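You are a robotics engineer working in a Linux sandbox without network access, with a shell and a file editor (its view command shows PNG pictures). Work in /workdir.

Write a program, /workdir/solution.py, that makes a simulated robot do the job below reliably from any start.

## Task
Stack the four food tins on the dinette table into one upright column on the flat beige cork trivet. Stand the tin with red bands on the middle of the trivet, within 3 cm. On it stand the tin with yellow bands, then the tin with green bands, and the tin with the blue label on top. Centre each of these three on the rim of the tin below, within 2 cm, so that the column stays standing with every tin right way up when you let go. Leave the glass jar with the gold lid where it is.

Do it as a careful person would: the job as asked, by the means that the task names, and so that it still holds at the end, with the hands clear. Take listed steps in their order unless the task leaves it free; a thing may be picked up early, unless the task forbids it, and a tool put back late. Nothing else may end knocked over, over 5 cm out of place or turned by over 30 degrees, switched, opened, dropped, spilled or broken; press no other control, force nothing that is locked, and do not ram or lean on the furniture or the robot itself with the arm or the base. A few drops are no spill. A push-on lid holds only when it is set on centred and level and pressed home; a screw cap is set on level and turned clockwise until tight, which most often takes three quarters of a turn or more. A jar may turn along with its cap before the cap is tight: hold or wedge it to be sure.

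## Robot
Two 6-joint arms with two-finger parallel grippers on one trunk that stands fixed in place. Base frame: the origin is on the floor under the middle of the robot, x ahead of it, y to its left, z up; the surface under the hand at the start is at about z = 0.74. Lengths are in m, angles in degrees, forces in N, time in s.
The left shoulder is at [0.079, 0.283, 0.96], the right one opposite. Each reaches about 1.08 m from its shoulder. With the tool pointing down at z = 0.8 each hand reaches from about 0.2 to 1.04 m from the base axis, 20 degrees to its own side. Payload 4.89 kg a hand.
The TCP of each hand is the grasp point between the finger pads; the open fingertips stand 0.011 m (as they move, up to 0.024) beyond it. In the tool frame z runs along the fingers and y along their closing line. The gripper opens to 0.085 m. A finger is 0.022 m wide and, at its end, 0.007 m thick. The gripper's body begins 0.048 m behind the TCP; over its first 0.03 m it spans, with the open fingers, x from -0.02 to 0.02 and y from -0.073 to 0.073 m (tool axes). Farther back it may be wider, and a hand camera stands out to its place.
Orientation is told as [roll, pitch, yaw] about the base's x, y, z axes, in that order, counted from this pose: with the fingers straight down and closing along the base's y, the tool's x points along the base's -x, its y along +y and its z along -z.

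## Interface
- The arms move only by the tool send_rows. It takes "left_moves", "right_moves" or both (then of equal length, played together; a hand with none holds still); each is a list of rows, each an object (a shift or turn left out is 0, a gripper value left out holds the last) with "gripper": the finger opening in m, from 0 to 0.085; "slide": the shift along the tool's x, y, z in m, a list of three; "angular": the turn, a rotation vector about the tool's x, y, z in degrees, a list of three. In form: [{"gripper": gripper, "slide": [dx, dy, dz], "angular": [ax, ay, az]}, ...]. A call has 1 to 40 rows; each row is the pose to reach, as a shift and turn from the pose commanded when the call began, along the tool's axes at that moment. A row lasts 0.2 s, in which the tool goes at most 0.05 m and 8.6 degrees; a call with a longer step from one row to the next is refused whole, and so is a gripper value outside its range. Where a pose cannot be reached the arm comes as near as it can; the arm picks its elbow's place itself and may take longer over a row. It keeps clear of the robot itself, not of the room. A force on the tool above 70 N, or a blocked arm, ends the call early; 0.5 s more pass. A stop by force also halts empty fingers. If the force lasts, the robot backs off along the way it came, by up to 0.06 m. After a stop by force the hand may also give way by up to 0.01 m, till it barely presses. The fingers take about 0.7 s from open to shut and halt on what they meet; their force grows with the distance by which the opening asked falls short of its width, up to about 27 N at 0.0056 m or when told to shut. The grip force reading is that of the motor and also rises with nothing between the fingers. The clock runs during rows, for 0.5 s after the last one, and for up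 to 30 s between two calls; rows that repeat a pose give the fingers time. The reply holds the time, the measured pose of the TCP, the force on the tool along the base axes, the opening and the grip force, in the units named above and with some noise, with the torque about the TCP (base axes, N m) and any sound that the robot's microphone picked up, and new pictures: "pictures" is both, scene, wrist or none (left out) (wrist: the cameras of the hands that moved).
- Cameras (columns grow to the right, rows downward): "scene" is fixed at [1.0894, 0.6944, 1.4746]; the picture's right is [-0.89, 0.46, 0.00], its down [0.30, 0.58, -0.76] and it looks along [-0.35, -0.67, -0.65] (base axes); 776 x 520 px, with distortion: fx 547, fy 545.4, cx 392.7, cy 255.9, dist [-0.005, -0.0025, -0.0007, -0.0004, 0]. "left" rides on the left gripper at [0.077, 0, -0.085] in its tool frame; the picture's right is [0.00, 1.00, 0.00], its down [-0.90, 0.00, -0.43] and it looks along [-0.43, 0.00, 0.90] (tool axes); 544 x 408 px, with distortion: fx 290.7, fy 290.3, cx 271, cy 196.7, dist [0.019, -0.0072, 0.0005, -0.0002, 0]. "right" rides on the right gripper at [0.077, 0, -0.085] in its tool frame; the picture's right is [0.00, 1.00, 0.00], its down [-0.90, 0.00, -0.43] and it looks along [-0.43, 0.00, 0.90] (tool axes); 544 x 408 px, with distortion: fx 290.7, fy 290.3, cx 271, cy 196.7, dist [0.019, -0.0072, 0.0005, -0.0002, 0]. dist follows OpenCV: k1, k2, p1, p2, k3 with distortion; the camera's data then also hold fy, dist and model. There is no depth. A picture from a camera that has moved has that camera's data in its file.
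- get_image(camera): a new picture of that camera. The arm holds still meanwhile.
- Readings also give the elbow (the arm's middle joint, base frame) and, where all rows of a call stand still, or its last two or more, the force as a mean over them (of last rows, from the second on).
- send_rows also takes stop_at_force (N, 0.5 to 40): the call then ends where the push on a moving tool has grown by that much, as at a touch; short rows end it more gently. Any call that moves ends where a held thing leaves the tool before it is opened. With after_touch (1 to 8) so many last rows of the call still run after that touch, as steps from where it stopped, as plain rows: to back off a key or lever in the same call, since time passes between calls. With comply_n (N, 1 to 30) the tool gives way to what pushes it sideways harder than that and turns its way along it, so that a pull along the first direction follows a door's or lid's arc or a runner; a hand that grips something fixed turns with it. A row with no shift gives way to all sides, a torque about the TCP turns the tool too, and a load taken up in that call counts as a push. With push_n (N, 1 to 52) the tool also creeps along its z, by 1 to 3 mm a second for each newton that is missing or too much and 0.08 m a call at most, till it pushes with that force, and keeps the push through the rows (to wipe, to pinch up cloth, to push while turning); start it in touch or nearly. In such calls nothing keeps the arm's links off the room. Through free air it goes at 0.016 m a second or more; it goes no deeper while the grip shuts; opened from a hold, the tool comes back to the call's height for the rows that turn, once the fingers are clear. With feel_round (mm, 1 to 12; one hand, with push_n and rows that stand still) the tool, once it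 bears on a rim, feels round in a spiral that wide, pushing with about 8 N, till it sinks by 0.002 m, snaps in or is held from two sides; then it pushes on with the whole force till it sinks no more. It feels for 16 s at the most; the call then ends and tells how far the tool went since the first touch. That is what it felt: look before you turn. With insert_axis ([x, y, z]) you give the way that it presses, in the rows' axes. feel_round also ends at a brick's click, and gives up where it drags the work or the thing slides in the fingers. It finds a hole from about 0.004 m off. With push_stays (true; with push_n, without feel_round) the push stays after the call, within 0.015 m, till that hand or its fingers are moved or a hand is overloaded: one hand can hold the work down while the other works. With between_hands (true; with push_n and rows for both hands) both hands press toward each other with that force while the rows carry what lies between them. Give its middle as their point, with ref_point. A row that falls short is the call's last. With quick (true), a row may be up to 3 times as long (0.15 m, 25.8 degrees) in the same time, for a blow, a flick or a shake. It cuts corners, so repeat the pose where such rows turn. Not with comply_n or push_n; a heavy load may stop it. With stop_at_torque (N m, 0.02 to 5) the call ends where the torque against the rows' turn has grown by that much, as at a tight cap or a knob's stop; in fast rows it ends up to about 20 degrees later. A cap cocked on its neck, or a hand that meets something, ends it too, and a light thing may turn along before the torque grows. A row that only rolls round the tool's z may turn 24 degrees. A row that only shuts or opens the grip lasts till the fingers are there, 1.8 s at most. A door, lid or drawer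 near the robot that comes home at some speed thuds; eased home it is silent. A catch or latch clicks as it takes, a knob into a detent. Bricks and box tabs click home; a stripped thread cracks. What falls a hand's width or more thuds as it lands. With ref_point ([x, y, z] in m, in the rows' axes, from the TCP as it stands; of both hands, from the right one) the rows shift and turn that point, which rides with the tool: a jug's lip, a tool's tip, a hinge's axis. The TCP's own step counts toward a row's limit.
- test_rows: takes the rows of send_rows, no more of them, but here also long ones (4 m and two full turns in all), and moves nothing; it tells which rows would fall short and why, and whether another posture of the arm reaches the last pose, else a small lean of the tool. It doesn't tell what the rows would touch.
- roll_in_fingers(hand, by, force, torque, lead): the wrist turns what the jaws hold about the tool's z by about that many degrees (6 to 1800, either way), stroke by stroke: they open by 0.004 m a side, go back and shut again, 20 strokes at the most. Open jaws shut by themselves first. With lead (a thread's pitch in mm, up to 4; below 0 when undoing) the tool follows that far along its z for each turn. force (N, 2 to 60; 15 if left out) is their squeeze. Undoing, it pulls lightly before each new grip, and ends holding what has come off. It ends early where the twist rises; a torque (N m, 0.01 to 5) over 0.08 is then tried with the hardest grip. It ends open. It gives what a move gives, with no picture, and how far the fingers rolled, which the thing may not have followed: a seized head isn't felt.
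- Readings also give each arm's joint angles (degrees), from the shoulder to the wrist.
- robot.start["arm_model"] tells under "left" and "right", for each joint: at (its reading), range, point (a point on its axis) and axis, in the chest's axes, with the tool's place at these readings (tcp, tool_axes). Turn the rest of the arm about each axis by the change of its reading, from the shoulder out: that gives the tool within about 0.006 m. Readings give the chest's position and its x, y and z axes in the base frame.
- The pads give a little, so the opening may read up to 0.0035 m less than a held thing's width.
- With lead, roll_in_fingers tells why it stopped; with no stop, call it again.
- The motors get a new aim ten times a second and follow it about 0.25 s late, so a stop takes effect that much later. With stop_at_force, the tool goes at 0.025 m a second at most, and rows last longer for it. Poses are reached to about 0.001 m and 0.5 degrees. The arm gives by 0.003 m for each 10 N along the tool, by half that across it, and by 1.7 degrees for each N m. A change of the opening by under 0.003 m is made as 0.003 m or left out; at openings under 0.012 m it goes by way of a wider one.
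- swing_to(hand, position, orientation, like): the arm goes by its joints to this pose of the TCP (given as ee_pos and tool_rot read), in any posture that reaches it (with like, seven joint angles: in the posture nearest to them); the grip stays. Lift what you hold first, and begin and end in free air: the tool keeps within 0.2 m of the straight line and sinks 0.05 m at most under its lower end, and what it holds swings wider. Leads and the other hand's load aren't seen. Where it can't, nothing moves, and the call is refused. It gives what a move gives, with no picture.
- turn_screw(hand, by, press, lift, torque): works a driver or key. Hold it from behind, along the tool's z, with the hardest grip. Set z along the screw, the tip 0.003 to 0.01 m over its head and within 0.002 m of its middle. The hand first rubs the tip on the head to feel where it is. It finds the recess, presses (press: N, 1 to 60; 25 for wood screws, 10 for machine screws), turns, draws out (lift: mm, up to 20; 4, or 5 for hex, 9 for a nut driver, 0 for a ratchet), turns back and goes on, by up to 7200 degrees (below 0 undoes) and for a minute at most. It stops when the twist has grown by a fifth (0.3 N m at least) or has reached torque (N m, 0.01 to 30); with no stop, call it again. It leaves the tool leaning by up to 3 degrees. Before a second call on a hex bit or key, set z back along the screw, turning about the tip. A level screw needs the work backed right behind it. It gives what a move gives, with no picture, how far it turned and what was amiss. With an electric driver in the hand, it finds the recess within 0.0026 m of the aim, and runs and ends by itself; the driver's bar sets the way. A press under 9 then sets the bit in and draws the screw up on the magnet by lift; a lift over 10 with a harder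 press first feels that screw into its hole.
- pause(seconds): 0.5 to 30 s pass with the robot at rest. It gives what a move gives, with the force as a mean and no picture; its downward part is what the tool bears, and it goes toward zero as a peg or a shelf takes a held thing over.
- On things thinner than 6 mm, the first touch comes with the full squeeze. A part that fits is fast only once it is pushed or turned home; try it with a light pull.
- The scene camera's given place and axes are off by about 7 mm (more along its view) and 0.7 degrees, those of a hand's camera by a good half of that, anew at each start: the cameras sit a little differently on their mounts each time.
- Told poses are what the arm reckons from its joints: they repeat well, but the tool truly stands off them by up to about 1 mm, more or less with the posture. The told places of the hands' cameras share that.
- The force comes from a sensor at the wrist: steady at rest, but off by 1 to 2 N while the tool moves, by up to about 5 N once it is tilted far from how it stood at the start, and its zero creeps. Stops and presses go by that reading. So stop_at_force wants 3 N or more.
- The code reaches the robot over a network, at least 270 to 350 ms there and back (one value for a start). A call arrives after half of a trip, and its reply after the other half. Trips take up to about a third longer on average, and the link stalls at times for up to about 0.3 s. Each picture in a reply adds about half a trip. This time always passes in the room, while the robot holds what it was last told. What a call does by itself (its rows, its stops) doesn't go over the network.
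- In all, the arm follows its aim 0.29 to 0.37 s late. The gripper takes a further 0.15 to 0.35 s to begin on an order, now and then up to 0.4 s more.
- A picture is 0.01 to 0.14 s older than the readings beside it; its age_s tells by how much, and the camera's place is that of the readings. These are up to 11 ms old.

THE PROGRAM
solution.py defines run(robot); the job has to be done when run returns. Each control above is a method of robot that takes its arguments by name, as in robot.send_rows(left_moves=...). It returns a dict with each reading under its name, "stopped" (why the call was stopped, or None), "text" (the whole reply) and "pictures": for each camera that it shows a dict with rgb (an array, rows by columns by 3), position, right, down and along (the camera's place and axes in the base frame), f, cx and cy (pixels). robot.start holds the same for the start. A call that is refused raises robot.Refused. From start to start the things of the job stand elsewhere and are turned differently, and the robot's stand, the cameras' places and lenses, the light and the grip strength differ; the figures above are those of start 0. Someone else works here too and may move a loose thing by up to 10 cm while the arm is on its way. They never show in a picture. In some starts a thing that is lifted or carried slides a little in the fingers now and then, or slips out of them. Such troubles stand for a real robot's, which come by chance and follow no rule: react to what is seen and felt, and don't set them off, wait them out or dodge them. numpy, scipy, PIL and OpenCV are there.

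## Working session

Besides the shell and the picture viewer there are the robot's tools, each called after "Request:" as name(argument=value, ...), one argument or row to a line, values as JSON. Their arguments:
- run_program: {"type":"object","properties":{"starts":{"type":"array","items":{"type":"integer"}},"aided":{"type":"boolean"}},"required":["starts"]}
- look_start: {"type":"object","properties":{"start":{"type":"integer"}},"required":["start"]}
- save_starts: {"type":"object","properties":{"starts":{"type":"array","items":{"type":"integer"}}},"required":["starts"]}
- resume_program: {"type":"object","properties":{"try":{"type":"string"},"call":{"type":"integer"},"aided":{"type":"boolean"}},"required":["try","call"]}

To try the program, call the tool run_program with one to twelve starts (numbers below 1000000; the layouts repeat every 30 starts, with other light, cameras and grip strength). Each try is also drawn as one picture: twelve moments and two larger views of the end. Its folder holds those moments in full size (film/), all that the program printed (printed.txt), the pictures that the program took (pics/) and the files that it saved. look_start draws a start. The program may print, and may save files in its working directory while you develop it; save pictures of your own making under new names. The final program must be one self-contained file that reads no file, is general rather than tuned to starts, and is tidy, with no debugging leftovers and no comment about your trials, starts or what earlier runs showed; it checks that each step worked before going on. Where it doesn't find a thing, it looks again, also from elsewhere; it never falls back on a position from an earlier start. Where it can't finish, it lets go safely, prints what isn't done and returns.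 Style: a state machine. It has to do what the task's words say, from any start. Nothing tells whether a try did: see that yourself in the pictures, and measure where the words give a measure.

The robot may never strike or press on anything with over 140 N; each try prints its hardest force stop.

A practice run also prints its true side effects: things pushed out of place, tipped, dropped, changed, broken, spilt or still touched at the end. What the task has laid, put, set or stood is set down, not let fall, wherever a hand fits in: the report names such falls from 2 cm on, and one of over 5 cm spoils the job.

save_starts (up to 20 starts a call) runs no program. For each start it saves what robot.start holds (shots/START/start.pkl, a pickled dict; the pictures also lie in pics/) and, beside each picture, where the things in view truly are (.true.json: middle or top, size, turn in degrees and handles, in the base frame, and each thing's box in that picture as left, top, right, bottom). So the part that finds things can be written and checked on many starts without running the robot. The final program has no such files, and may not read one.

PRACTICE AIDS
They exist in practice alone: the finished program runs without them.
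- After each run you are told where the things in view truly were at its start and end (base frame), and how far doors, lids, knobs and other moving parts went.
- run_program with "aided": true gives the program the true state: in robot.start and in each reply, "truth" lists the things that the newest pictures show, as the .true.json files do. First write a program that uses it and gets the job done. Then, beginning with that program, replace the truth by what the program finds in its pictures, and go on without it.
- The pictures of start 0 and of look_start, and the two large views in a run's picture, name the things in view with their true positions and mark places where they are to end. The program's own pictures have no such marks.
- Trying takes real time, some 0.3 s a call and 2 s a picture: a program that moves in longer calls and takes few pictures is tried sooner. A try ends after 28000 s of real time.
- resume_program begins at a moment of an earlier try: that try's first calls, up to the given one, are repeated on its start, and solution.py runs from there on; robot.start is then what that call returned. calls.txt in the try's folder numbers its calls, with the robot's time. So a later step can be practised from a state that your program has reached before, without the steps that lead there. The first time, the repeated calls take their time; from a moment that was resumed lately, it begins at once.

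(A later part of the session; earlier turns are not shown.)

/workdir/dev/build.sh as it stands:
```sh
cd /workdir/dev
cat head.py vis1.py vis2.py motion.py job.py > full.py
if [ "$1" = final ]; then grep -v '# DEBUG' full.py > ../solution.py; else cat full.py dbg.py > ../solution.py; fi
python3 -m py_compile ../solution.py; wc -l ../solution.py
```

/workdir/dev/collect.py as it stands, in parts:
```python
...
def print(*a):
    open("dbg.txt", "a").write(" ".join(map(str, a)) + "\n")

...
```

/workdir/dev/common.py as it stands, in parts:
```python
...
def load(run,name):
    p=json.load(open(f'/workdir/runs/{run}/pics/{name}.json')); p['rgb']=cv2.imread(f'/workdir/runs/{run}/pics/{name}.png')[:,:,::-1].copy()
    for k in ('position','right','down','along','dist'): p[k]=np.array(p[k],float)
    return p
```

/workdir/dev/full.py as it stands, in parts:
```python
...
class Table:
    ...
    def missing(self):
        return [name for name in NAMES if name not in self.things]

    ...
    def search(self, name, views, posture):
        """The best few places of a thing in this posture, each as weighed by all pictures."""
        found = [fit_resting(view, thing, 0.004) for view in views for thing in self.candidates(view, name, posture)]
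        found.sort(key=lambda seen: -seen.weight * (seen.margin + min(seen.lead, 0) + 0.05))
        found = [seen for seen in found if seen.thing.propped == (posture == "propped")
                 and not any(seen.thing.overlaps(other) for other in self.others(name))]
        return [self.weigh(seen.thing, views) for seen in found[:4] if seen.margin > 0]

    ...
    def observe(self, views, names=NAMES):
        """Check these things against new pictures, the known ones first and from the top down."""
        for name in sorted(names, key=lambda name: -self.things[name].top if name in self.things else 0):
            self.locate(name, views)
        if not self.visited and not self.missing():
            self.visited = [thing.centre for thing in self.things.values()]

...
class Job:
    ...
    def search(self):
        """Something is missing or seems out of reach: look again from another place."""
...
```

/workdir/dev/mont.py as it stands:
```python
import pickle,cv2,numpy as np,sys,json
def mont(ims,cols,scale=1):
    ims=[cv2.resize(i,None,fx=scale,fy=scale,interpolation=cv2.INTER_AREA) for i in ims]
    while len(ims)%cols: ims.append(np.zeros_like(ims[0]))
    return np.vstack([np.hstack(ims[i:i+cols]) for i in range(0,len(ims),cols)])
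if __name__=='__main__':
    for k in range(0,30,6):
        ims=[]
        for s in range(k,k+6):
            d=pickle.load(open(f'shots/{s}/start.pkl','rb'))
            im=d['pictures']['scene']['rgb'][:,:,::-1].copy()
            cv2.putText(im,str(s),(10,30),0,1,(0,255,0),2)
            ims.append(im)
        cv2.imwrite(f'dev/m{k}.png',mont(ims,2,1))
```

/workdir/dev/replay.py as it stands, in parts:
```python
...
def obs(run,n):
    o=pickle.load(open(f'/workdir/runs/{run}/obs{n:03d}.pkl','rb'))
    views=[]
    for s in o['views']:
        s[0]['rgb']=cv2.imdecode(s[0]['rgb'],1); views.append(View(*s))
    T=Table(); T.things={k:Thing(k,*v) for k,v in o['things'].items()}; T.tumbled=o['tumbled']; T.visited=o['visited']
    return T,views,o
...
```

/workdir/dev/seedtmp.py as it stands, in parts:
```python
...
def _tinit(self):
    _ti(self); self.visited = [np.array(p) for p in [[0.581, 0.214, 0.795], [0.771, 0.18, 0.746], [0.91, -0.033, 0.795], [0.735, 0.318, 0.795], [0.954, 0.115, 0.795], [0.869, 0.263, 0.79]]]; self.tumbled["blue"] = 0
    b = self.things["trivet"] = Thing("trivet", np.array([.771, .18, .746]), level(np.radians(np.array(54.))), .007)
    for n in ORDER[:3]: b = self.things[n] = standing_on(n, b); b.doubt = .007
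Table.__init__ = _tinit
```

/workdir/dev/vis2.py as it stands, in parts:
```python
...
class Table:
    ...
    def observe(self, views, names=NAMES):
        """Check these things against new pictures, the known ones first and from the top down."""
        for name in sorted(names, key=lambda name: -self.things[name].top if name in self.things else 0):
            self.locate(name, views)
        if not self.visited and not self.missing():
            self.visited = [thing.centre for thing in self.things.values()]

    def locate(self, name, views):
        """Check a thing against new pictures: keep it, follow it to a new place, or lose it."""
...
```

```bash
cd /workdir/runs/021_start149; grep -v "held\|^\[lift\|^\[carry\|^\[approach" dbg.txt | cut -c1-200 | awk '!/^\[choose/ || $0!=p {print} {if(/^\[choose/)p=$0}' | head -150
```

```text
  obs1 re=771,180,807~7/12 ye=771,180,917~7/13 gr=771,180,1027~7/14 bl=1022,153,776[0.78 0.63 0.  ]~9/9 ja=875,258,790~11/11 tr=771,180,746~7/13 {'blue': 0.2}
[begin 16.9s] 
[choose 2.7s] green left [-19.  20.   0.] -> gr=610,220,795~0
  obs2 re=769,176,807~6/6 ye=770,178,917~5/5 gr=771,178,1027~4/4 bl=1022,153,776[0.78 0.63 0.  ]~9/22 ja=873,260,790~6/6 tr=771,180,746~7/7 {'blue': 0.4}
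[choose 2.5s] green left [-19.  20.   0.] -> gr=610,220,795~0
grasp green left [-19.  20.   0.] 0.83 [ 0.0003  0.0003 -0.0001] False
lower green dz 0.0006 gap 0.0005 off 0.0004 tilt 0.2 True
  obs3 re=769,176,807~6/12 ye=770,178,917~5/22 gr=611,220,795~4/4 bl=1022,153,776[0.78 0.63 0.  ]~9/22 ja=873,260,790~6/19 tr=771,180,746~7/27 {'blue': 0.6}
[choose 2.9s] yellow left [-19.  20.   0.] -> ye=910,-20,795~0
  obs4 re=769,176,807~5/5 ye=769,177,917~4/4 gr=611,220,795~4/17 bl=1022,153,776[0.78 0.63 0.  ]~9/22 ja=872,260,790~5/5 tr=768,179,746~6/6 {'blue': 0.8}
[choose 3.5s] yellow left [-19.  20.   0.] -> ye=710,300,795~0
grasp yellow left [-19.  20.   0.] 0.84 [-0.0001  0.0002  0.    ] False
lower yellow dz 0.0004 gap 0.0003 off 0.0006 tilt 0.1 True
  obs5 re=769,176,807~5/10 ye=711,300,795~4/4 gr=611,220,795~4/8 bl=1022,153,776[0.78 0.63 0.  ]~9/22 ja=872,260,790~5/8 tr=768,179,746~6/31 {'blue': 1.1}
[choose 0.5s] blue left [-141.  -34.    0.] -> bl=890,20,776[-0. -1.  0.]~0
  obs6 re=769,176,807~5/18 ye=711,300,795~4/20 gr=611,220,795~4/17 bl=1019,150,776[0.78 0.62 0.  ]~3/3 ja=872,260,790~5/19 tr=768,179,746~6/28 {'blue': 2.0}
[choose 0.4s] blue left [-142.  -34.    0.] -> bl=890,20,776[-0. -1.  0.]~0
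grasp blue left [-142.  -34.    0.] 0.84 [0.0007 0.     0.0005] False
lower blue dz 0.0012 gap 0.0011 off 0.0002 tilt 0.5 True
  obs7 re=769,176,807~5/19 ye=711,300,795~4/20 gr=611,220,795~4/17 bl=884,20,776[-0. -1.  0.]~3/3 ja=872,260,790~5/19 tr=768,179,746~6/28 {'blue': 2.0}
[choose 0.3s] blue right [-90. -52.   0.] -> bl=890,20,795~0
  obs8 re=769,176,807~5/11 ye=711,300,795~4/8 gr=611,220,795~4/8 bl=884,21,776[-0. -1.  0.]~4/4 ja=872,260,790~5/11 tr=768,179,746~6/9 {'blue': 2.0}
[choose 0.3s] blue right [-90. -52.  -0.] -> bl=910,100,795~0
grasp blue right [-90. -52.  -0.] 0.84 [0.     0.0002 0.    ] False
lower blue dz 0.0004 gap 0.0004 off 0.0002 tilt 0.1 True
  obs9 re=769,176,807~5/11 ye=711,300,795~4/8 gr=611,220,795~4/8 bl=910,100,795~3/5 ja=872,260,790~5/11 tr=768,179,746~6/28 {'blue': 2.0}
[choose 0.1s] yellow left [-91.  20.   0.] -> red
  obs10 re=769,176,807~5/10 ye=710,299,795~4/4 gr=611,220,795~4/8 bl=910,100,795~3/18 ja=872,260,790~5/8 tr=768,179,746~6/11 {'blue': 2.0}
grasp yellow left [-91.  20.   0.] 0.83 [ 0.0003 -0.0002 -0.0001] False
[recover 0.0s] 
  obs11 re=769,176,807~7/7 ye=711,298,795~4/4 gr=611,219,795~6/6 bl=910,100,795~7/16 ja=869,261,790~6/6 tr=768,179,746~7/29 {'blue': 2.0, 'yellow': 0.3}
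  obs12 re=769,176,807~7/10 ye=711,298,795~4/4 gr=611,219,795~6/8 bl=910,100,795~7/18 ja=869,261,790~6/8 tr=768,179,746~7/10 {'blue': 2.0, 'yellow': 0.6}
grasp yellow left [-91.  20.   0.] 0.83 [ 0.0005 -0.0003 -0.0002] False
  obs13 re=769,177,807~4/4 tr=769,178,746~6/6 {'blue': 2.0, 'yellow': 2.0}
lower yellow dz -0.0003 gap -0.0004 off 0.0007 tilt 0.1 True
  obs14 re=769,177,807~4/5 ye=769,177,917~4/4 gr=611,219,795~6/17 bl=910,100,795~7/18 ja=872,260,790~5/5 tr=769,178,746~6/6 {'blue': 2.0, 'yellow': 2.0}
[choose 0.1s] green left [-20.  20.   0.] -> yellow
  obs15 re=769,177,807~4/12 ye=769,177,917~4/22 gr=611,221,795~4/4 bl=910,100,795~7/18 ja=872,260,790~5/19 tr=769,178,746~6/27 {'blue': 2.0, 'yellow': 2.0}
grasp green left [-20.  20.   0.] 0.76 [ 0.0003 -0.0006 -0.0001] False
  obs16 re=769,177,807~4/22 ye=769,177,917~4/4 tr=769,178,746~6/27 {'blue': 2.0, 'yellow': 2.0}
lower green dz -0.0006 gap -0.0006 off 0.0003 tilt 0.0 True
  obs17 re=769,177,807~4/6 ye=769,177,917~4/5 gr=769,177,1027~4/4 bl=910,100,795~7/18 ja=872,260,790~5/6 tr=769,178,746~6/8 {'blue': 2.0, 'yellow': 2.0}
[choose 0.1s] blue right [49. 44.  0.] -> green
  obs18 re=769,177,807~4/12 ye=769,177,917~4/13 gr=769,177,1027~4/14 bl=911,100,795~6/6 ja=872,260,790~5/11 tr=769,178,746~6/13 {'blue': 2.0, 'yellow': 2.0}
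grasp blue right [49. 44.  0.] 0.89 [ 0.0001 -0.0001 -0.0001] False
[recover 0.0s] 
  obs19 re=769,177,807~7/11 ye=769,177,917~7/13 gr=769,177,1027~7/14 bl=845,139,782[-0.66  0.74  0.11]~27/27 ja=872,260,790~7/7 tr=769,178,746~7/13 {'blue': 0.0, 'yellow': 2.0}
[choose 2.9s] green right [40. 30.  0.] -> gr=610,220,795~0
  obs20 re=769,177,807~7/12 ye=768,180,917~5/5 gr=769,178,1027~5/5 bl=852,126,781[-0.65  0.75  0.11]~7/7 ja=872,260,790~7/11 tr=769,178,746~7/13 {'blue': 0.0, 'yellow': 2.0}
[choose 2.8s] green right [40. 30.  0.] -> gr=610,220,795~0
grasp green right [40. 30.  0.] 0.83 [ 0.0003 -0.0004 -0.0002] False
lower green dz 0.0004 gap 0.0002 off 0.0006 tilt 0.3 True
  obs21 re=769,177,807~7/10 ye=768,180,917~5/11 gr=611,220,795~3/5 bl=852,126,781[-0.65  0.75  0.11]~7/16 ja=872,260,790~7/11 tr=769,178,746~7/9 {'blue': 0.6, 'yellow': 2.0}
[choose 2.1s] yellow left [-19.  20.   0.] -> ye=710,300,795~0
  obs22 re=766,178,807~5/5 ye=767,179,917~4/4 gr=611,220,795~3/17 bl=852,126,781[-0.65  0.75  0.11]~7/17 ja=872,260,790~5/5 tr=769,179,746~6/6 {'blue': 0.6, 'yellow': 2.0}
[choose 1.9s] yellow left [-19.  20.   0.] -> ye=710,300,795~0
grasp yellow left [-19.  20.   0.] 0.82 [ 0.      0.0001 -0.    ] False
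lower yellow dz -0.0002 gap -0.0002 off 0.0005 tilt 0.0 True
  obs23 re=766,178,807~5/9 ye=711,299,795~4/4 gr=611,220,795~3/7 bl=852,126,781[-0.65  0.75  0.11]~7/17 ja=872,260,790~5/7 tr=769,179,746~6/inf {'blue': 0.6, 'yellow': 2.0}
[choose 0.3s] blue left [132.   6.   9.] -> bl=870,40,776[-0. -1.  0.]~0
  obs24 re=766,178,807~5/8 ye=711,299,795~4/20 gr=611,220,795~3/17 bl=847,124,782[-0.65  0.75  0.12]~3/3 ja=872,260,790~5/19 tr=769,179,746~6/8 {'blue': 2.0, 'yellow': 2.0}
[choose 1.5s] red right [-23.  20.   0.] -> re=910,-20,795~0
  obs25 re=766,180,807~4/4 ye=711,299,795~4/6 gr=611,220,795~3/8 bl=847,124,782[-0.65  0.75  0.12]~3/27 ja=872,260,790~5/7 tr=767,180,746~5/5 {'blue': 2.0, 'yellow': 2.0}
[choose 1.7s] red left [-28.  20.   0.] -> re=910,-20,795~0
  obs26 re=766,179,807~4/4 ye=711,299,795~4/20 gr=611,220,795~3/18 bl=847,124,782[-0.65  0.75  0.12]~3/17 ja=872,260,790~5/7 tr=766,180,746~5/5 {'blue': 2.0, 'yellow': 2.0}
[choose 1.6s] red left [-28.  20.   0.] -> re=910,-20,795~0
grasp red left [-28.  20.   0.] 0.88 [ 0.0002  0.0003 -0.0001] False
[recover 0.0s] 
  obs27 re=687,159,776[-0.13 -0.99  0.  ]~4/4 ye=711,299,795~7/20 gr=611,220,795~7/17 bl=849,122,776[-0.65  0.76  0.  ]~6/6 ja=872,260,790~7/11 tr=766,180,746~7/inf {'blue': 2.0, 'yellow': 2.0, 'red':
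[choose 0.4s] blue left [-49.   0.   0.] -> bl=870,40,776[-0.71 -0.71  0.  ]~0
  obs28 re=687,159,776[-0.13 -0.99  0.  ]~4/18 ye=711,299,795~7/20 gr=611,220,795~7/18 bl=847,122,776[-0.66  0.76  0.  ]~3/3 ja=872,260,790~7/19 tr=766,180,746~7/21 {'blue': 2.0, 'yellow': 2.0, 'red':
[choose 0.3s] blue left [-49.   0.   0.] -> bl=870,40,776[-0. -1.  0.]~0
grasp blue left [-49.   0.   0.] 0.79 [0.     0.0005 0.    ] False
lower blue dz 0.0003 gap 0.0002 off 0.0005 tilt 0.1 True
  obs29 re=687,159,776[-0.13 -0.99  0.  ]~4/18 ye=711,299,795~7/20 gr=611,220,795~7/17 bl=870,40,776[ 0.01 -1.    0.  ]~3/3 ja=872,260,790~7/19 tr=781,193,746~8/8 {'blue': 2.0, 'yellow': 2.0, 'red': 1
[choose 0.1s] red left [-97. -60.   9.] -> re=950,120,795~0
  obs30 re=685,161,776[-0.11 -0.99  0.  ]~4/4 ye=711,299,795~7/20 gr=611,218,795~7/7 bl=870,40,776[ 0.01 -1.    0.  ]~3/16 ja=872,260,790~7/11 tr=779,190,746~6/6 {'blue': 2.0, 'yellow': 2.0, 'red': 2.
[choose 0.1s] red left [-96. -60.   9.] -> re=950,120,795~0
grasp red left [-96. -60.   9.] 0.85 [0.     0.0002 0.0001] False
[recover 0.0s] 
  obs31 re=685,139,776[-0.12 -0.99  0.  ]~4/4 ye=710,298,795~5/5 gr=612,219,795~5/5 bl=870,40,776[ 0.01 -1.    0.  ]~7/16 ja=870,261,790~6/6 tr=781,190,746~5/5 {'blue': 2.0, 'yellow': 2.0, 'red': 0.3}
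[choose 0.1s] red left [-97. -52.   9.] -> re=950,120,795~0
  obs32 re=685,141,776[-0.11 -0.99  0.  ]~4/4 ye=710,298,795~5/20 gr=612,219,795~5/8 bl=870,40,776[ 0.01 -1.    0.  ]~7/17 ja=870,261,790~6/19 tr=781,190,746~5/6 {'blue': 2.0, 'yellow': 2.0, 'red': 1.
grasp red left [-97. -52.   9.] 0.93 [0.0001 0.0004 0.0002] False
lower red dz 0.0010 gap 0.0009 off 0.0009 tilt 0.3 True
  obs33 re=952,120,795~4/4 ye=710,298,795~5/20 gr=612,219,795~5/18 bl=873,38,776[ 0. -1.  0.]~5/5 ja=870,261,790~6/19 tr=781,190,746~5/17 {'blue': 2.0, 'yellow': 2.0, 'red': 2.0}
[choose 0.2s] blue right [-90. -52.  -0.] -> bl=870,20,795~0
  obs34 re=952,120,795~4/8 ye=710,298,795~5/8 gr=612,219,795~5/8 bl=870,39,776[ 0.01 -1.    0.  ]~4/4 ja=870,261,790~6/11 tr=781,190,746~5/8 {'blue': 2.0, 'yellow': 2.0, 'red': 2.0}
[choose 0.2s] blue right [-89. -52.  -0.] -> bl=870,20,795~0
grasp blue right [-89. -52.  -0.] 0.87 [0.0001 0.0001 0.0002] False
[recover 0.0s] 
  obs35 re=952,120,795~5/5 ye=710,298,795~7/8 gr=612,219,795~7/8 bl=856,-35,776[ 0.57 -0.82  0.  ]~4/4 ja=870,261,790~7/11 tr=781,190,746~7/12 {'blue': 0.6, 'yellow': 2.0, 'red': 2.0}
[choose 0.2s] blue right [-55. -34.   9.] -> bl=890,0,795~0
  obs36 re=952,120,795~5/10 ye=710,298,795~7/8 gr=612,219,795~7/8 bl=854,-34,776[ 0.58 -0.81  0.  ]~3/3 ja=870,261,790~7/11 tr=781,190,746~7/12 {'blue': 2.0, 'yellow': 2.0, 'red': 2.0}
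[choose 0.2s] blue right [-55. -34.   9.] -> bl=830,40,795~0
grasp blue right [-55. -34.   9.] 0.91 [0.     0.0007 0.0002] False
lower blue dz -0.0010 gap -0.0011 off 0.0004 tilt 0.1 True
  obs37 re=952,120,795~5/8 ye=710,298,795~7/8 gr=612,219,795~7/8 bl=830,40,795~3/5 ja=870,261,790~7/11 tr=781,190,746~7/12 {'blue': 2.0, 'yellow': 2.0, 'red': 2.0}
[choose 0.1s] red left [-10.  20.   0.] -> trivet
  obs38 re=952,120,795~4/4 ye=710,298,795~7/20 gr=612,219,795~7/18 bl=830,40,795~3/15 ja=870,261,790~7/19 tr=781,190,746~7/18 {'blue': 2.0, 'yellow': 2.0, 'red': 2.0}
grasp red left [-10.  20.   0.] 0.88 [ 0.0001  0.0001 -0.    ] False
  obs39 tr=782,193,746~6/6 {'blue': 2.0, 'yellow': 2.0, 'red': 2.0}
lower red dz 0.0016 gap 0.0016 off 0.0001 tilt 0.0 True
  obs40 re=781,192,807~4/4 ye=710,299,795~7/7 gr=612,219,795~7/8 bl=830,40,795~3/15 ja=870,261,790~7/8 tr=782,193,746~6/6 {'blue': 2.0, 'yellow': 2.0, 'red': 2.0}
[choose 0.1s] yellow left [-92.  20.   0.] -> red
  obs41 re=781,192,807~4/10 ye=711,299,795~4/4 gr=612,219,795~7/7 bl=830,40,795~3/15 ja=870,261,790~7/8 tr=782,193,746~6/inf {'blue': 2.0, 'yellow': 2.0, 'red': 2.0}
grasp yellow left [-92.  20.   0.] 0.82 [ 0.0002 -0.0007 -0.0001] False
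  obs42 re=781,193,807~4/4 tr=782,193,746~6/inf {'blue': 2.0, 'yellow': 2.0, 'red': 2.0}
lower yellow dz -0.0001 gap -0.0002 off 0.0003 tilt 0.2 True
  obs43 re=781,193,807~4/5 ye=782,193,917~4/4 gr=612,220,795~5/5 bl=830,40,795~3/15 ja=870,261,790~7/19 tr=782,193,746~6/7 {'blue': 2.0, 'yellow': 2.0, 'red': 2.0}
[choose 0.1s] green left [-20.  20.   0.] -> yellow
  obs44 re=781,193,807~4/12 ye=782,193,917~4/22 gr=610,221,795~4/4 bl=830,40,795~3/15 ja=870,261,790~7/19 tr=782,193,746~6/inf {'blue': 2.0, 'yellow': 2.0, 'red': 2.0}
grasp green left [-20.  20.   0.] 0.78 [-0.      0.0001  0.    ] False
  obs45 re=781,193,807~4/22 ye=782,193,917~4/4 tr=782,193,746~6/inf {'blue': 2.0, 'yellow': 2.0, 'red': 2.0}
lower green dz 0.0000 gap -0.0001 off 0.0004 tilt 0.1 True
  obs46 re=781,193,807~4/6 ye=782,193,917~4/5 gr=781,193,1027~4/4 bl=830,40,795~3/6 ja=872,260,790~6/6 tr=782,193,746~6/8 {'blue': 2.0, 'yellow': 2.0, 'red': 2.0}
[choose 0.1s] blue right [31. 44.  0.] -> green
  obs47 re=781,193,807~4/12 ye=782,193,917~4/13 gr=781,193,1027~4/14 bl=830,40,795~3/6 ja=872,260,790~6/11 tr=782,193,746~6/11 {'blue': 2.0, 'yellow': 2.0, 'red': 2.0}
grasp blue right [31. 44.  0.] 0.91 [ 0.0008  0.0004 -0.0007] False
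  obs48 re=781,193,807~4/12 ye=782,193,917~4/13 gr=781,193,1027~4/14 tr=782,193,746~6/13 {'blue': 2.0, 'yellow': 2.0, 'red': 2.0}
lower blue dz 0.0005 gap 0.0003 off 0.0008 tilt 0.2 True
  obs49 re=781,193,807~4/12 ye=782,193,917~4/13 gr=781,193,1027~4/7 bl=782,192,1137~3/6 ja=872,260,790~6/11 tr=782,193,746~6/13 {'blue': 2.0, 'yellow': 2.0, 'red': 2.0}
[choose 0.0s] blue right [31. 44.  0.] -> green
[finish 0.3s] 
  obs50 re=781,193,807~4/12 ye=782,193,917~4/13 gr=781,193,1027~4/16 bl=782,192,1137~3/26 ja=872,260,790~6/11 tr=782,193,746~6/13 {'blue': 2.0, 'yellow': 2.0, 'red': 2.0}
Done: the four tins stand in one column on the trivet. Off centre: red 0 mm, yellow 0 mm, green 1 mm, blue 1 mm.
[finish 0.0s] 
```

View /workdir/runs/021_start149/film.png

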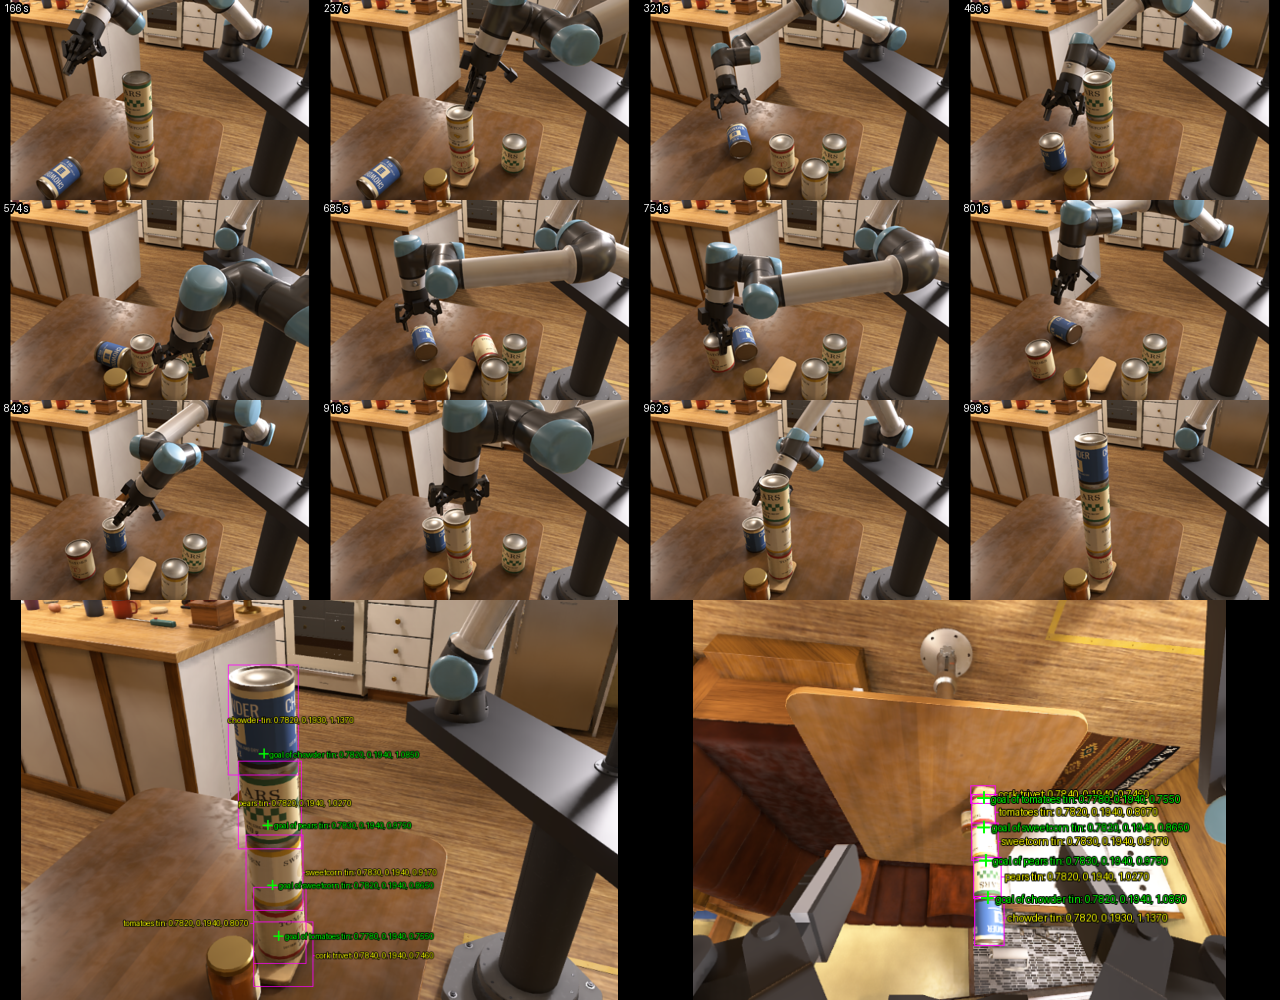

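```bash
cd /workdir/dev; cat > cover.py <<'E'
# a tin that has slipped onto its support: is the support kept, and the tin found on it?
from replay import *
import glob,re
def one(job):
    run,n,name=job
    T,views,o=obs(run,n); was=T.things.pop(name); T.tumbled[name]=0
    for t in T.things.values(): t.doubt=max(t.doubt,.007)
    before=dict(T.things); T.observe(views)
    now=T.things.get(name)
    moved={k:round(1e3*np.linalg.norm(T.things[k].centre-v.centre)) for k,v in before.items() if k in T.things and np.linalg.norm(T.things[k].centre-v.centre)>.012}
    return run,name,T.missing(),None if now is None else (np.round((now.centre-was.centre)*1e3).astype(int).tolist(),bool(now.upright)),moved
jobs=[]
for f in sorted(glob.glob('/workdir/runs/01[567]_start*/dbg.txt')):
    L=open(f).read().split('\n'); seen=set()
    for a,b in zip(L,L[1:]):
        m=re.match(r'lower (\w+)',a); k=re.match(r'  obs(\d+)',b)
        if m and k and m[1] in sys.argv[1:] and m[1] not in seen and re.search(m[1][:2]+r'=\S+,(807|917|1027|1137)~',b):
            seen.add(m[1]); jobs.append((f.split('/')[-2],int(k[1]),m[1]))
from multiprocessing import Pool
for r in Pool(2).imap(one,jobs):
    ok=not r[2] and r[3] and max(map(abs,r[3][0]))<6 and r[3][1] and not r[4]
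    print('ok ' if ok else 'BAD',*r)
E
time python3 cover.py red
```

```text
ok  015_start103 red [] ([0, 1, 0], True) {}
BAD 015_start104 red ['trivet'] ([8, -5, -12], True) {}
ok  015_start105 red [] ([0, 0, 0], True) {}
ok  015_start106 red [] ([0, 0, 0], True) {}
ok  015_start107 red [] ([0, 0, 0], True) {}
BAD 015_start108 red ['trivet'] ([7, -7, -12], True) {}
ok  015_start109 red [] ([1, 0, 0], True) {}
ok  015_start110 red [] ([0, 0, 0], True) {}
ok  015_start111 red [] ([0, 0, 0], True) {}
ok  015_start112 red [] ([0, 0, 0], True) {}
ok  015_start113 red [] ([0, -1, 0], True) {}
BAD 015_start114 red ['trivet'] ([8, -5, -12], True) {}
ok  016_start115 red [] ([0, -1, 0], True) {}
BAD 016_start116 red ['trivet'] ([9, -4, -12], True) {}
ok  016_start117 red [] ([0, 0, 0], True) {}
ok  016_start118 red [] ([0, -1, 0], True) {}
ok  016_start119 red [] ([2, 2, 0], True) {}
ok  016_start120 red [] ([0, 0, 0], True) {}
ok  016_start121 red [] ([0, 0, 0], True) {}
ok  016_start122 red [] ([-1, -1, 0], True) {}
ok  016_start123 red [] ([1, -1, 0], True) {}
ok  016_start124 red [] ([0, 0, 0], True) {}
ok  016_start125 red [] ([1, -1, 0], True) {}
ok  016_start126 red [] ([0, 0, 0], True) {}
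ok  017_start127 red [] ([0, 0, 0], True) {}
ok  017_start128 red [] ([-1, 0, 0], True) {}
ok  017_start129 red [] ([0, 0, 0], True) {}
ok  017_start130 red [] ([-1, 0, 0], True) {}
ok  017_start131 red [] ([0, 0, 0], True) {}
ok  017_start132 red [] ([0, 0, 0], True) {}
ok  017_start133 red [] ([0, 0, 0], True) {}
BAD 017_start134 red ['trivet'] ([9, -5, -12], True) {}
ok  017_start135 red [] ([0, 0, 0], True) {}
ok  017_start136 red [] ([1, 0, 0], True) {}
ok  017_start137 red [] ([0, 0, 0], True) {}
BAD 017_start138 red ['trivet'] ([8, -6, -12], True) {}
real	3m20.692s
user	6m5.315s
sys	0m12.491s
```

```bash
cd /workdir/dev; sed 's/for n in ORDER\[:3\]: b = self.things\[n\] = standing_on(n, b); b.doubt = .007/for k, n in enumerate(ORDER[:3]): self.things[n] = Thing(n, np.array([.772, .175, .795 + .11 * k]), UP.copy(), .007)/' seedtmp.py > seedtmp2.py; cat seedtmp2.py; sh build.sh; cat seedtmp2.py >> ../solution.py
```

```text
_ti = Table.__init__
def _tinit(self):
    _ti(self); self.visited = [np.array(p) for p in [[0.581, 0.214, 0.795], [0.771, 0.18, 0.746], [0.91, -0.033, 0.795], [0.735, 0.318, 0.795], [0.954, 0.115, 0.795], [0.869, 0.263, 0.79]]]; self.tumbled["blue"] = 0
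    b = self.things["trivet"] = Thing("trivet", np.array([.771, .18, .746]), level(np.radians(np.array(54.))), .007)
    for k, n in enumerate(ORDER[:3]): self.things[n] = Thing(n, np.array([.772, .175, .795 + .11 * k]), UP.copy(), .007)
Table.__init__ = _tinit

1377 ../solution.py
```

Request:
resume_program(
  try="018_start149",
  call=57,
)

```text
start 149: the program ran to its end; ended at 579 s after 134 calls; force stops 0; side effects: none; picture: runs/022_start149/film.png
truly, at the start (base frame, m): tomatoes tin middle [0.581, 0.214, 0.795], turned -104.0 degrees; cork trivet middle [0.771, 0.18, 0.746], turned 54.0 degrees; sweetcorn tin middle [0.91, -0.033, 0.795], turned 38.0 degrees; pears tin middle [0.735, 0.318, 0.795], turned -146.0 degrees; chowder tin middle [0.954, 0.115, 0.795], turned -158.0 degrees; marmalade jar middle [0.87, 0.262, 0.79], turned -45.0 degrees
truly, at the end (base frame, m): tomatoes tin middle [0.769, 0.178, 0.807], turned -111.0 degrees; cork trivet middle [0.771, 0.18, 0.746], turned 54.0 degrees; sweetcorn tin middle [0.769, 0.177, 0.917], turned 54.0 degrees; pears tin middle [0.769, 0.176, 1.027], turned -161.0 degrees; chowder tin middle [0.77, 0.177, 1.137], turned -179.0 degrees
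Done: the four tins stand in one column on the trivet. Off centre: red 2 mm, yellow 1 mm, green 1 mm, blue 1 mm.
```

```bash
cd /workdir/dev; grep -v "held\|^\[lift\|^\[carry\|^\[approach" ../runs/022_start149/dbg.txt | cut -c1-190 | head -24; python3 - <<'E'
s=open('vis2.py').read()
old='''        for name in sorted(names, key=lambda name: -self.things[name].top if name in self.things else 0):
            self.locate(name, views)
'''
new='''        trivet, sought = self.things.get("trivet"), set(names) & set(self.missing())
        for name in sorted(names, key=lambda name: -self.things[name].top if name in self.things else 0):
            self.locate(name, views)
            if trivet and sought:  # a tin that is yet to be found may be hiding the trivet
                self.things.setdefault("trivet", trivet)
'''
assert old in s
open('vis2.py','w').write(s.replace(old,new))
E
sh build.sh final; time python3 cover.py red | cut -c1-3 | sort | uniq -c
```

```text
  obs1 re=772,175,795~7/13 ye=772,175,905~7/14 gr=772,175,1015~7/15 bl=1022,153,776[0.78 0.63 0.  ]~9/9 ja=874,258,790~11/11 tr=771,180,746~7/12 {'blue': 0.2}
[begin 21.8s] 
[choose 0.7s] green right [40. 30.  0.] -> gr=870,40,795~0
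  obs2 re=772,175,795~7/14 ye=774,182,905~5/5 gr=782,191,1015~5/5 bl=1022,153,776[0.79 0.62 0.  ]~8/8 ja=874,258,790~11/11 tr=771,180,746~7/12 {'blue': 0.4}
[choose 0.6s] green right [40. 30.  0.] -> gr=870,40,795~0
grasp green right [40. 30.  0.] 0.26 [ 0.0069 -0.0042 -0.004 ] False
  obs3 re=772,175,795~7/14 ye=774,182,905~5/5 gr=781,187,1015~4/4 bl=1023,153,776[0.79 0.61 0.  ]~8/8 ja=874,258,790~11/11 tr=771,180,746~7/12 {'blue': 0.6}
[choose 0.6s] green right [40. 30.  0.] -> gr=870,40,795~0
grasp green right [40. 30.  0.] 0.23 [ 0.0051 -0.0024 -0.0029] False
  obs4 re=772,175,795~7/14 ye=774,182,905~5/5 gr=781,187,1015~4/5 bl=1023,153,776[0.79 0.61 0.  ]~8/8 ja=874,258,790~11/11 tr=771,180,746~7/12 {'blue': 0.8}
[choose 0.6s] green right [40. 30.  0.] -> gr=870,40,795~0
grasp green right [40. 30.  0.] 0.25 [ 0.0049 -0.0026 -0.0029] False
  obs5 re=771,175,807~10/10 ye=773,176,917~11/11 gr=774,176,1027~14/14 bl=1025,147,776[0.8  0.61 0.  ]~15/15 ja=874,258,790~11/11 tr=771,180,746~7/inf {'blue': 0.2}
[choose 2.7s] green left [-19.  20.   0.] -> gr=610,220,795~0
  obs6 re=769,176,807~6/6 ye=769,178,917~5/5 gr=770,179,1027~4/4 bl=1025,147,776[0.8  0.61 0.  ]~15/22 ja=872,260,790~6/6 tr=771,180,746~7/8 {'blue': 0.4}
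[choose 2.4s] green left [-19.  20.   0.] -> gr=610,220,795~0
grasp green left [-19.  20.   0.] 0.82 [ 0.0001  0.0005 -0.    ] False
lower green dz 0.0011 gap 0.0010 off 0.0003 tilt 0.2 True
  obs7 re=769,176,807~6/12 ye=769,178,917~5/22 gr=610,220,795~4/4 bl=1025,147,776[0.8  0.61 0.  ]~15/22 ja=872,260,790~6/19 tr=771,180,746~7/27 {'blue': 0.6}
[choose 2.9s] yellow left [-19.  20.   0.] -> ye=910,-20,795~0
  obs8 re=768,177,807~5/5 ye=769,178,917~4/4 gr=610,220,795~4/17 bl=1025,147,776[0.8  0.61 0.  ]~15/22 ja=872,260,790~5/5 tr=769,178,746~6/6 {'blue': 0.8}
[choose 3.0s] yellow left [-19.  20.   0.] -> ye=910,-20,795~0
grasp yellow left [-19.  20.   0.] 0.83 [-0.      0.0001  0.    ] False
lower yellow dz 0.0000 gap -0.0002 off 0.0005 tilt 0.3 True
1336 ../solution.py
     36 ok 
real	3m28.567s
user	6m35.512s
sys	0m12.350s
```

```bash
cd /workdir/dev; time python3 cover.py yellow green blue > cover.txt; cut -c1-3 cover.txt | sort | uniq -c; grep BAD cover.txt
```

```text
      2 BAD
    106 ok 
BAD 015_start104 yellow [] ([-1, 0, 0], True) {'jar': 16}
BAD 017_start128 yellow [] ([-1, 0, 0], True) {'jar': 22}
real	8m33.970s
user	15m46.499s
sys	0m38.682s
```

```bash
cd /workdir/dev; for r in 015_start104 017_start128; do grep -o "ja=[^ ]*" ../runs/$r/dbg.txt | uniq | tr '\n' ' '; echo; done; python3 -c "
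import pickle; j=pickle.load(open('jars.pkl','rb')); print(j[104%30], j[128%30])"; sh build.sh final; mkdir -p v5; cp head.py vis1.py vis2.py motion.py job.py ../solution.py v5/; grep -n "DEBUG\|open(\|pickle" ../solution.py; awk 'length>120' ../solution.py | wc -l; python3 -m pyflakes ../solution.py 2>&1 | head; python3 ps4.py
```

```text
ja=872,180,790~12/12 ja=872,180,790~12/19 ja=872,182,790~12/12 ja=873,197,790~11/11 ja=873,197,790~11/26 ja=872,188,790~7/7 ja=872,188,790~7/12 
ja=868,101,790~8/8 ja=868,101,790~8/17 ja=868,101,790~8/16 ja=868,101,790~8/13 ja=868,101,790~8/12 ja=868,101,790~8/17 ja=870,101,790~7/7 ja=870,101,790~7/8 ja=870,101,790~7/13 
[0.87189427 0.18657301 0.79      ] [0.872 0.101 0.79 ]
1336 ../solution.py
0
python3.13: No module named pyflakes
[5, 4, 4, 4, 4, 4, 4, 4, 4, 4, 4, 4, 4, 4, 4, 4, 4, 4, 4, 4, 4, 4, 4, 4, 4, 4, 4, 4, 4, 4]
clear [ 4.  6. 10. 12. 12.] low [30. 34. 35.]
```

Request:
run_program(
  starts=[151,152,153,154,155,156,157,158,159,160,161,162],
)

```text
start 151: the program ran to its end; ended at 193 s after 66 calls; force stops 0; side effects: none; picture: runs/023_start151/film.png
truly, at the start (base frame, m): tomatoes tin middle [0.561, 0.06, 0.795], turned 176.0 degrees; cork trivet middle [0.886, 0.003, 0.746], turned 133.0 degrees; sweetcorn tin middle [0.708, 0.0, 0.795], turned 53.0 degrees; pears tin middle [0.778, 0.135, 0.795], turned 141.0 degrees; chowder tin middle [0.95, 0.188, 0.795], turned -48.0 degrees; marmalade jar middle [0.848, 0.283, 0.79], turned -45.0 degrees
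truly, at the end (base frame, m): tomatoes tin middle [0.885, 0.0, 0.807], turned 168.0 degrees; cork trivet middle [0.886, 0.003, 0.746], turned 133.0 degrees; sweetcorn tin middle [0.885, 0.001, 0.917], turned 47.0 degrees; pears tin middle [0.884, 0.002, 1.027], turned 135.0 degrees; chowder tin middle [0.883, 0.003, 1.137], turned -79.0 degrees
Done: the four tins stand in one column on the trivet. Off centre: red 1 mm, yellow 1 mm, green 1 mm, blue 1 mm.

start 152: the program ran to its end; ended at 175 s after 61 calls; force stops 0; side effects: none; picture: runs/023_start152/film.png
truly, at the start (base frame, m): tomatoes tin middle [0.465, 0.062, 0.795], turned 97.0 degrees; cork trivet middle [0.734, -0.007, 0.746], turned 136.0 degrees; sweetcorn tin middle [0.743, -0.19, 0.795], turned -114.0 degrees; pears tin middle [0.588, 0.163, 0.795], turned -91.0 degrees; chowder tin middle [0.882, 0.013, 0.795], turned -1.0 degrees; marmalade jar middle [0.785, 0.085, 0.79], turned -45.0 degrees
truly, at the end (base frame, m): tomatoes tin middle [0.732, -0.01, 0.807], turned 87.0 degrees; cork trivet middle [0.734, -0.007, 0.746], turned 136.0 degrees; sweetcorn tin middle [0.733, -0.01, 0.917], turned -102.0 degrees; pears tin middle [0.732, -0.008, 1.027], turned -108.0 degrees; chowder tin middle [0.732, -0.009, 1.137], turned -60.0 degrees
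Done: the four tins stand in one column on the trivet. Off centre: red 1 mm, yellow 0 mm, green 1 mm, blue 1 mm.

start 153: the program ran to its end; ended at 189 s after 67 calls; force stops 0; side effects: none; picture: runs/023_start153/film.png
truly, at the start (base frame, m): tomatoes tin middle [0.524, 0.158, 0.795], turned -8.0 degrees; cork trivet middle [0.801, -0.022, 0.746], turned 12.0 degrees; sweetcorn tin middle [0.931, -0.09, 0.795], turned 81.0 degrees; pears tin middle [0.737, 0.38, 0.795], turned -80.0 degrees; chowder tin middle [1.033, 0.039, 0.795], turned -38.0 degrees; marmalade jar middle [0.904, 0.204, 0.79], turned -45.0 degrees
truly, at the end (base frame, m): tomatoes tin middle [0.799, -0.021, 0.807], turned -14.0 degrees; cork trivet middle [0.801, -0.022, 0.746], turned 12.0 degrees; sweetcorn tin middle [0.8, -0.021, 0.917], turned 89.0 degrees; pears tin middle [0.8, -0.02, 1.027], turned -106.0 degrees; chowder tin middle [0.801, -0.02, 1.137], turned -48.0 degrees
Done: the four tins stand in one column on the trivet. Off centre: red 2 mm, yellow 1 mm, green 1 mm, blue 1 mm.

start 154: the program ran to its end; ended at 184 s after 61 calls; force stops 0; side effects: none; picture: runs/023_start154/film.png
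truly, at the start (base frame, m): tomatoes tin middle [0.731, 0.115, 0.795], turned -31.0 degrees; cork trivet middle [0.807, -0.148, 0.746], turned -36.0 degrees; sweetcorn tin middle [0.861, 0.041, 0.795], turned -167.0 degrees; pears tin middle [0.752, 0.351, 0.795], turned -83.0 degrees; chowder tin middle [0.992, -0.013, 0.795], turned 160.0 degrees
truly, at the end (base frame, m): tomatoes tin middle [0.806, -0.146, 0.807], turned -44.0 degrees; cork trivet middle [0.807, -0.148, 0.746], turned -36.0 degrees; sweetcorn tin middle [0.807, -0.146, 0.917], turned -179.0 degrees; pears tin middle [0.807, -0.146, 1.027], turned -115.0 degrees; chowder tin middle [0.807, -0.147, 1.137], turned 147.0 degrees
Done: the four tins stand in one column on the trivet. Off centre: red 1 mm, yellow 1 mm, green 1 mm, blue 0 mm.

start 155: the program ran to its end; ended at 184 s after 64 calls; force stops 0; side effects: none; picture: runs/023_start155/film.png
truly, at the start (base frame, m): tomatoes tin middle [0.549, 0.176, 0.795], turned 19.0 degrees; cork trivet middle [0.628, -0.004, 0.746], turned 66.0 degrees; sweetcorn tin middle [0.89, -0.162, 0.795], turned -33.0 degrees; pears tin middle [0.735, 0.118, 0.795], turned 121.0 degrees; chowder tin middle [1.021, -0.004, 0.795], turned 158.0 degrees; marmalade jar middle [0.83, 0.231, 0.79], turned -45.0 degrees
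truly, at the end (base frame, m): tomatoes tin middle [0.625, -0.004, 0.807], turned 8.0 degrees; cork trivet middle [0.628, -0.004, 0.746], turned 66.0 degrees; sweetcorn tin middle [0.625, -0.005, 0.917], turned -14.0 degrees; pears tin middle [0.624, -0.004, 1.027], turned 108.0 degrees; chowder tin middle [0.623, -0.002, 1.137], turned 171.0 degrees
Done: the four tins stand in one column on the trivet. Off centre: red 2 mm, yellow 2 mm, green 1 mm, blue 1 mm.

start 156: the program ran to its end; ended at 207 s after 66 calls; force stops 0; side effects: none; picture: runs/023_start156/film.png
truly, at the start (base frame, m): tomatoes tin middle [0.636, 0.266, 0.795], turned 30.0 degrees; cork trivet middle [0.661, 0.046, 0.746], turned 167.0 degrees; sweetcorn tin middle [0.735, -0.158, 0.795], turned 88.0 degrees; pears tin middle [0.766, 0.333, 0.795], turned 120.0 degrees; chowder tin middle [0.951, 0.009, 0.795], turned 99.0 degrees; marmalade jar middle [0.868, 0.264, 0.79], turned -45.0 degrees
truly, at the end (base frame, m): tomatoes tin middle [0.663, 0.043, 0.807], turned 5.0 degrees; cork trivet middle [0.661, 0.046, 0.746], turned 167.0 degrees; sweetcorn tin middle [0.664, 0.043, 0.917], turned 97.0 degrees; pears tin middle [0.664, 0.044, 1.027], turned 96.0 degrees; chowder tin middle [0.664, 0.045, 1.137], turned 110.0 degrees
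Done: the four tins stand in one column on the trivet. Off centre: red 2 mm, yellow 1 mm, green 0 mm, blue 1 mm.

start 157: the program ran to its end; ended at 248 s after 94 calls; force stops 0; side effects: none; picture: runs/023_start157/film.png
truly, at the start (base frame, m): tomatoes tin middle [0.628, -0.102, 0.795], turned 163.0 degrees; cork trivet middle [0.537, 0.034, 0.746], turned -154.0 degrees; sweetcorn tin middle [0.941, -0.268, 0.795], turned -61.0 degrees; pears tin middle [0.725, 0.162, 0.795], turned -32.0 degrees; chowder tin middle [0.934, -0.049, 0.795], turned 28.0 degrees; marmalade jar middle [0.865, 0.095, 0.79], turned -45.0 degrees
truly, at the end (base frame, m): tomatoes tin middle [0.539, 0.033, 0.807], turned 164.0 degrees; cork trivet middle [0.537, 0.034, 0.746], turned -154.0 degrees; sweetcorn tin middle [0.539, 0.032, 0.917], turned -22.0 degrees; pears tin middle [0.539, 0.031, 1.027], turned -93.0 degrees; chowder tin middle [0.538, 0.031, 1.137], turned 48.0 degrees
Done: the four tins stand in one column on the trivet. Off centre: red 3 mm, yellow 1 mm, green 1 mm, blue 1 mm.

start 158: the program ran to its end; ended at 225 s after 78 calls; force stops 0; side effects: none; picture: runs/023_start158/film.png
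truly, at the start (base frame, m): tomatoes tin middle [0.643, -0.146, 0.795], turned 79.0 degrees; cork trivet middle [0.595, 0.002, 0.746], turned -165.0 degrees; sweetcorn tin middle [0.968, -0.282, 0.795], turned 60.0 degrees; pears tin middle [0.757, 0.057, 0.795], turned 82.0 degrees; chowder tin middle [0.87, -0.078, 0.795], turned -5.0 degrees
truly, at the end (base frame, m): tomatoes tin middle [0.597, 0.002, 0.807], turned 84.0 degrees; cork trivet middle [0.595, 0.002, 0.746], turned -165.0 degrees; sweetcorn tin middle [0.598, 0.001, 0.917], turned 89.0 degrees; pears tin middle [0.599, 0.001, 1.027], turned 71.0 degrees; chowder tin middle [0.599, 0.0, 1.137], turned 10.0 degrees
Done: the four tins stand in one column on the trivet. Off centre: red 2 mm, yellow 0 mm, green 2 mm, blue 1 mm.

start 159: the program ran to its end; ended at 221 s after 76 calls; force stops 0; side effects: none; picture: runs/023_start159/film.png
truly, at the start (base frame, m): tomatoes tin middle [0.487, -0.055, 0.795], turned 174.0 degrees; cork trivet middle [0.716, -0.227, 0.746], turned -66.0 degrees; sweetcorn tin middle [0.815, -0.392, 0.795], turned -67.0 degrees; pears tin middle [0.619, 0.041, 0.795], turned 83.0 degrees; chowder tin middle [0.856, -0.289, 0.795], turned 147.0 degrees
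truly, at the end (base frame, m): tomatoes tin middle [0.713, -0.224, 0.807], turned 158.0 degrees; cork trivet middle [0.716, -0.227, 0.746], turned -66.0 degrees; sweetcorn tin middle [0.713, -0.224, 0.917], turned -98.0 degrees; pears tin middle [0.713, -0.224, 1.027], turned 60.0 degrees; chowder tin middle [0.714, -0.225, 1.137], turned 91.0 degrees
Done: the four tins stand in one column on the trivet. Off centre: red 3 mm, yellow 0 mm, green 1 mm, blue 1 mm.

start 160: the program ran to its end; ended at 177 s after 62 calls; force stops 0; side effects: none; picture: runs/023_start160/film.png
truly, at the start (base frame, m): tomatoes tin middle [0.431, 0.127, 0.795], turned -33.0 degrees; cork trivet middle [0.585, 0.085, 0.746], turned -2.0 degrees; sweetcorn tin middle [0.767, -0.062, 0.795], turned -27.0 degrees; pears tin middle [0.66, 0.322, 0.795], turned 151.0 degrees; chowder tin middle [0.85, 0.156, 0.795], turned 172.0 degrees
truly, at the end (base frame, m): tomatoes tin middle [0.582, 0.086, 0.807], turned -45.0 degrees; cork trivet middle [0.585, 0.085, 0.746], turned -2.0 degrees; sweetcorn tin middle [0.582, 0.085, 0.917], turned -9.0 degrees; pears tin middle [0.582, 0.084, 1.027], turned 128.0 degrees; chowder tin middle [0.584, 0.083, 1.137], turned 68.0 degrees
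Done: the four tins stand in one column on the trivet. Off centre: red 1 mm, yellow 2 mm, green 2 mm, blue 1 mm.

start 161: the program ran to its end; ended at 211 s after 67 calls; force stops 0; side effects: none; picture: runs/023_start161/film.png
truly, at the start (base frame, m): tomatoes tin middle [0.659, 0.037, 0.795], turned -89.0 degrees; cork trivet middle [0.568, -0.095, 0.746], turned 64.0 degrees; sweetcorn tin middle [0.759, -0.125, 0.795], turned -61.0 degrees; pears tin middle [0.671, 0.228, 0.795], turned -73.0 degrees; chowder tin middle [0.956, -0.028, 0.795], turned -7.0 degrees
truly, at the end (base frame, m): tomatoes tin middle [0.565, -0.095, 0.807], turned -102.0 degrees; cork trivet middle [0.568, -0.095, 0.746], turned 64.0 degrees; sweetcorn tin middle [0.565, -0.095, 0.917], turned -69.0 degrees; pears tin middle [0.566, -0.095, 1.027], turned -101.0 degrees; chowder tin middle [0.566, -0.096, 1.137], turned -24.0 degrees
Done: the four tins stand in one column on the trivet. Off centre: red 1 mm, yellow 0 mm, green 0 mm, blue 1 mm.

start 162: the program ran to its end; ended at 182 s after 63 calls; force stops 0; side effects: none; picture: runs/023_start162/film.png
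truly, at the start (base frame, m): tomatoes tin middle [0.574, -0.064, 0.795], turned -33.0 degrees; cork trivet middle [0.836, 0.012, 0.746], turned -82.0 degrees; sweetcorn tin middle [1.001, -0.172, 0.795], turned 28.0 degrees; pears tin middle [0.644, 0.211, 0.795], turned 85.0 degrees; chowder tin middle [0.979, 0.096, 0.795], turned 80.0 degrees; marmalade jar middle [0.925, 0.206, 0.79], turned -45.0 degrees
truly, at the end (base frame, m): tomatoes tin middle [0.836, 0.013, 0.807], turned -17.0 degrees; cork trivet middle [0.836, 0.012, 0.746], turned -82.0 degrees; sweetcorn tin middle [0.836, 0.015, 0.917], turned 43.0 degrees; pears tin middle [0.836, 0.014, 1.027], turned 66.0 degrees; chowder tin middle [0.837, 0.012, 1.137], turned 81.0 degrees
Done: the four tins stand in one column on the trivet. Off centre: red 1 mm, yellow 1 mm, green 1 mm, blue 0 mm.
```

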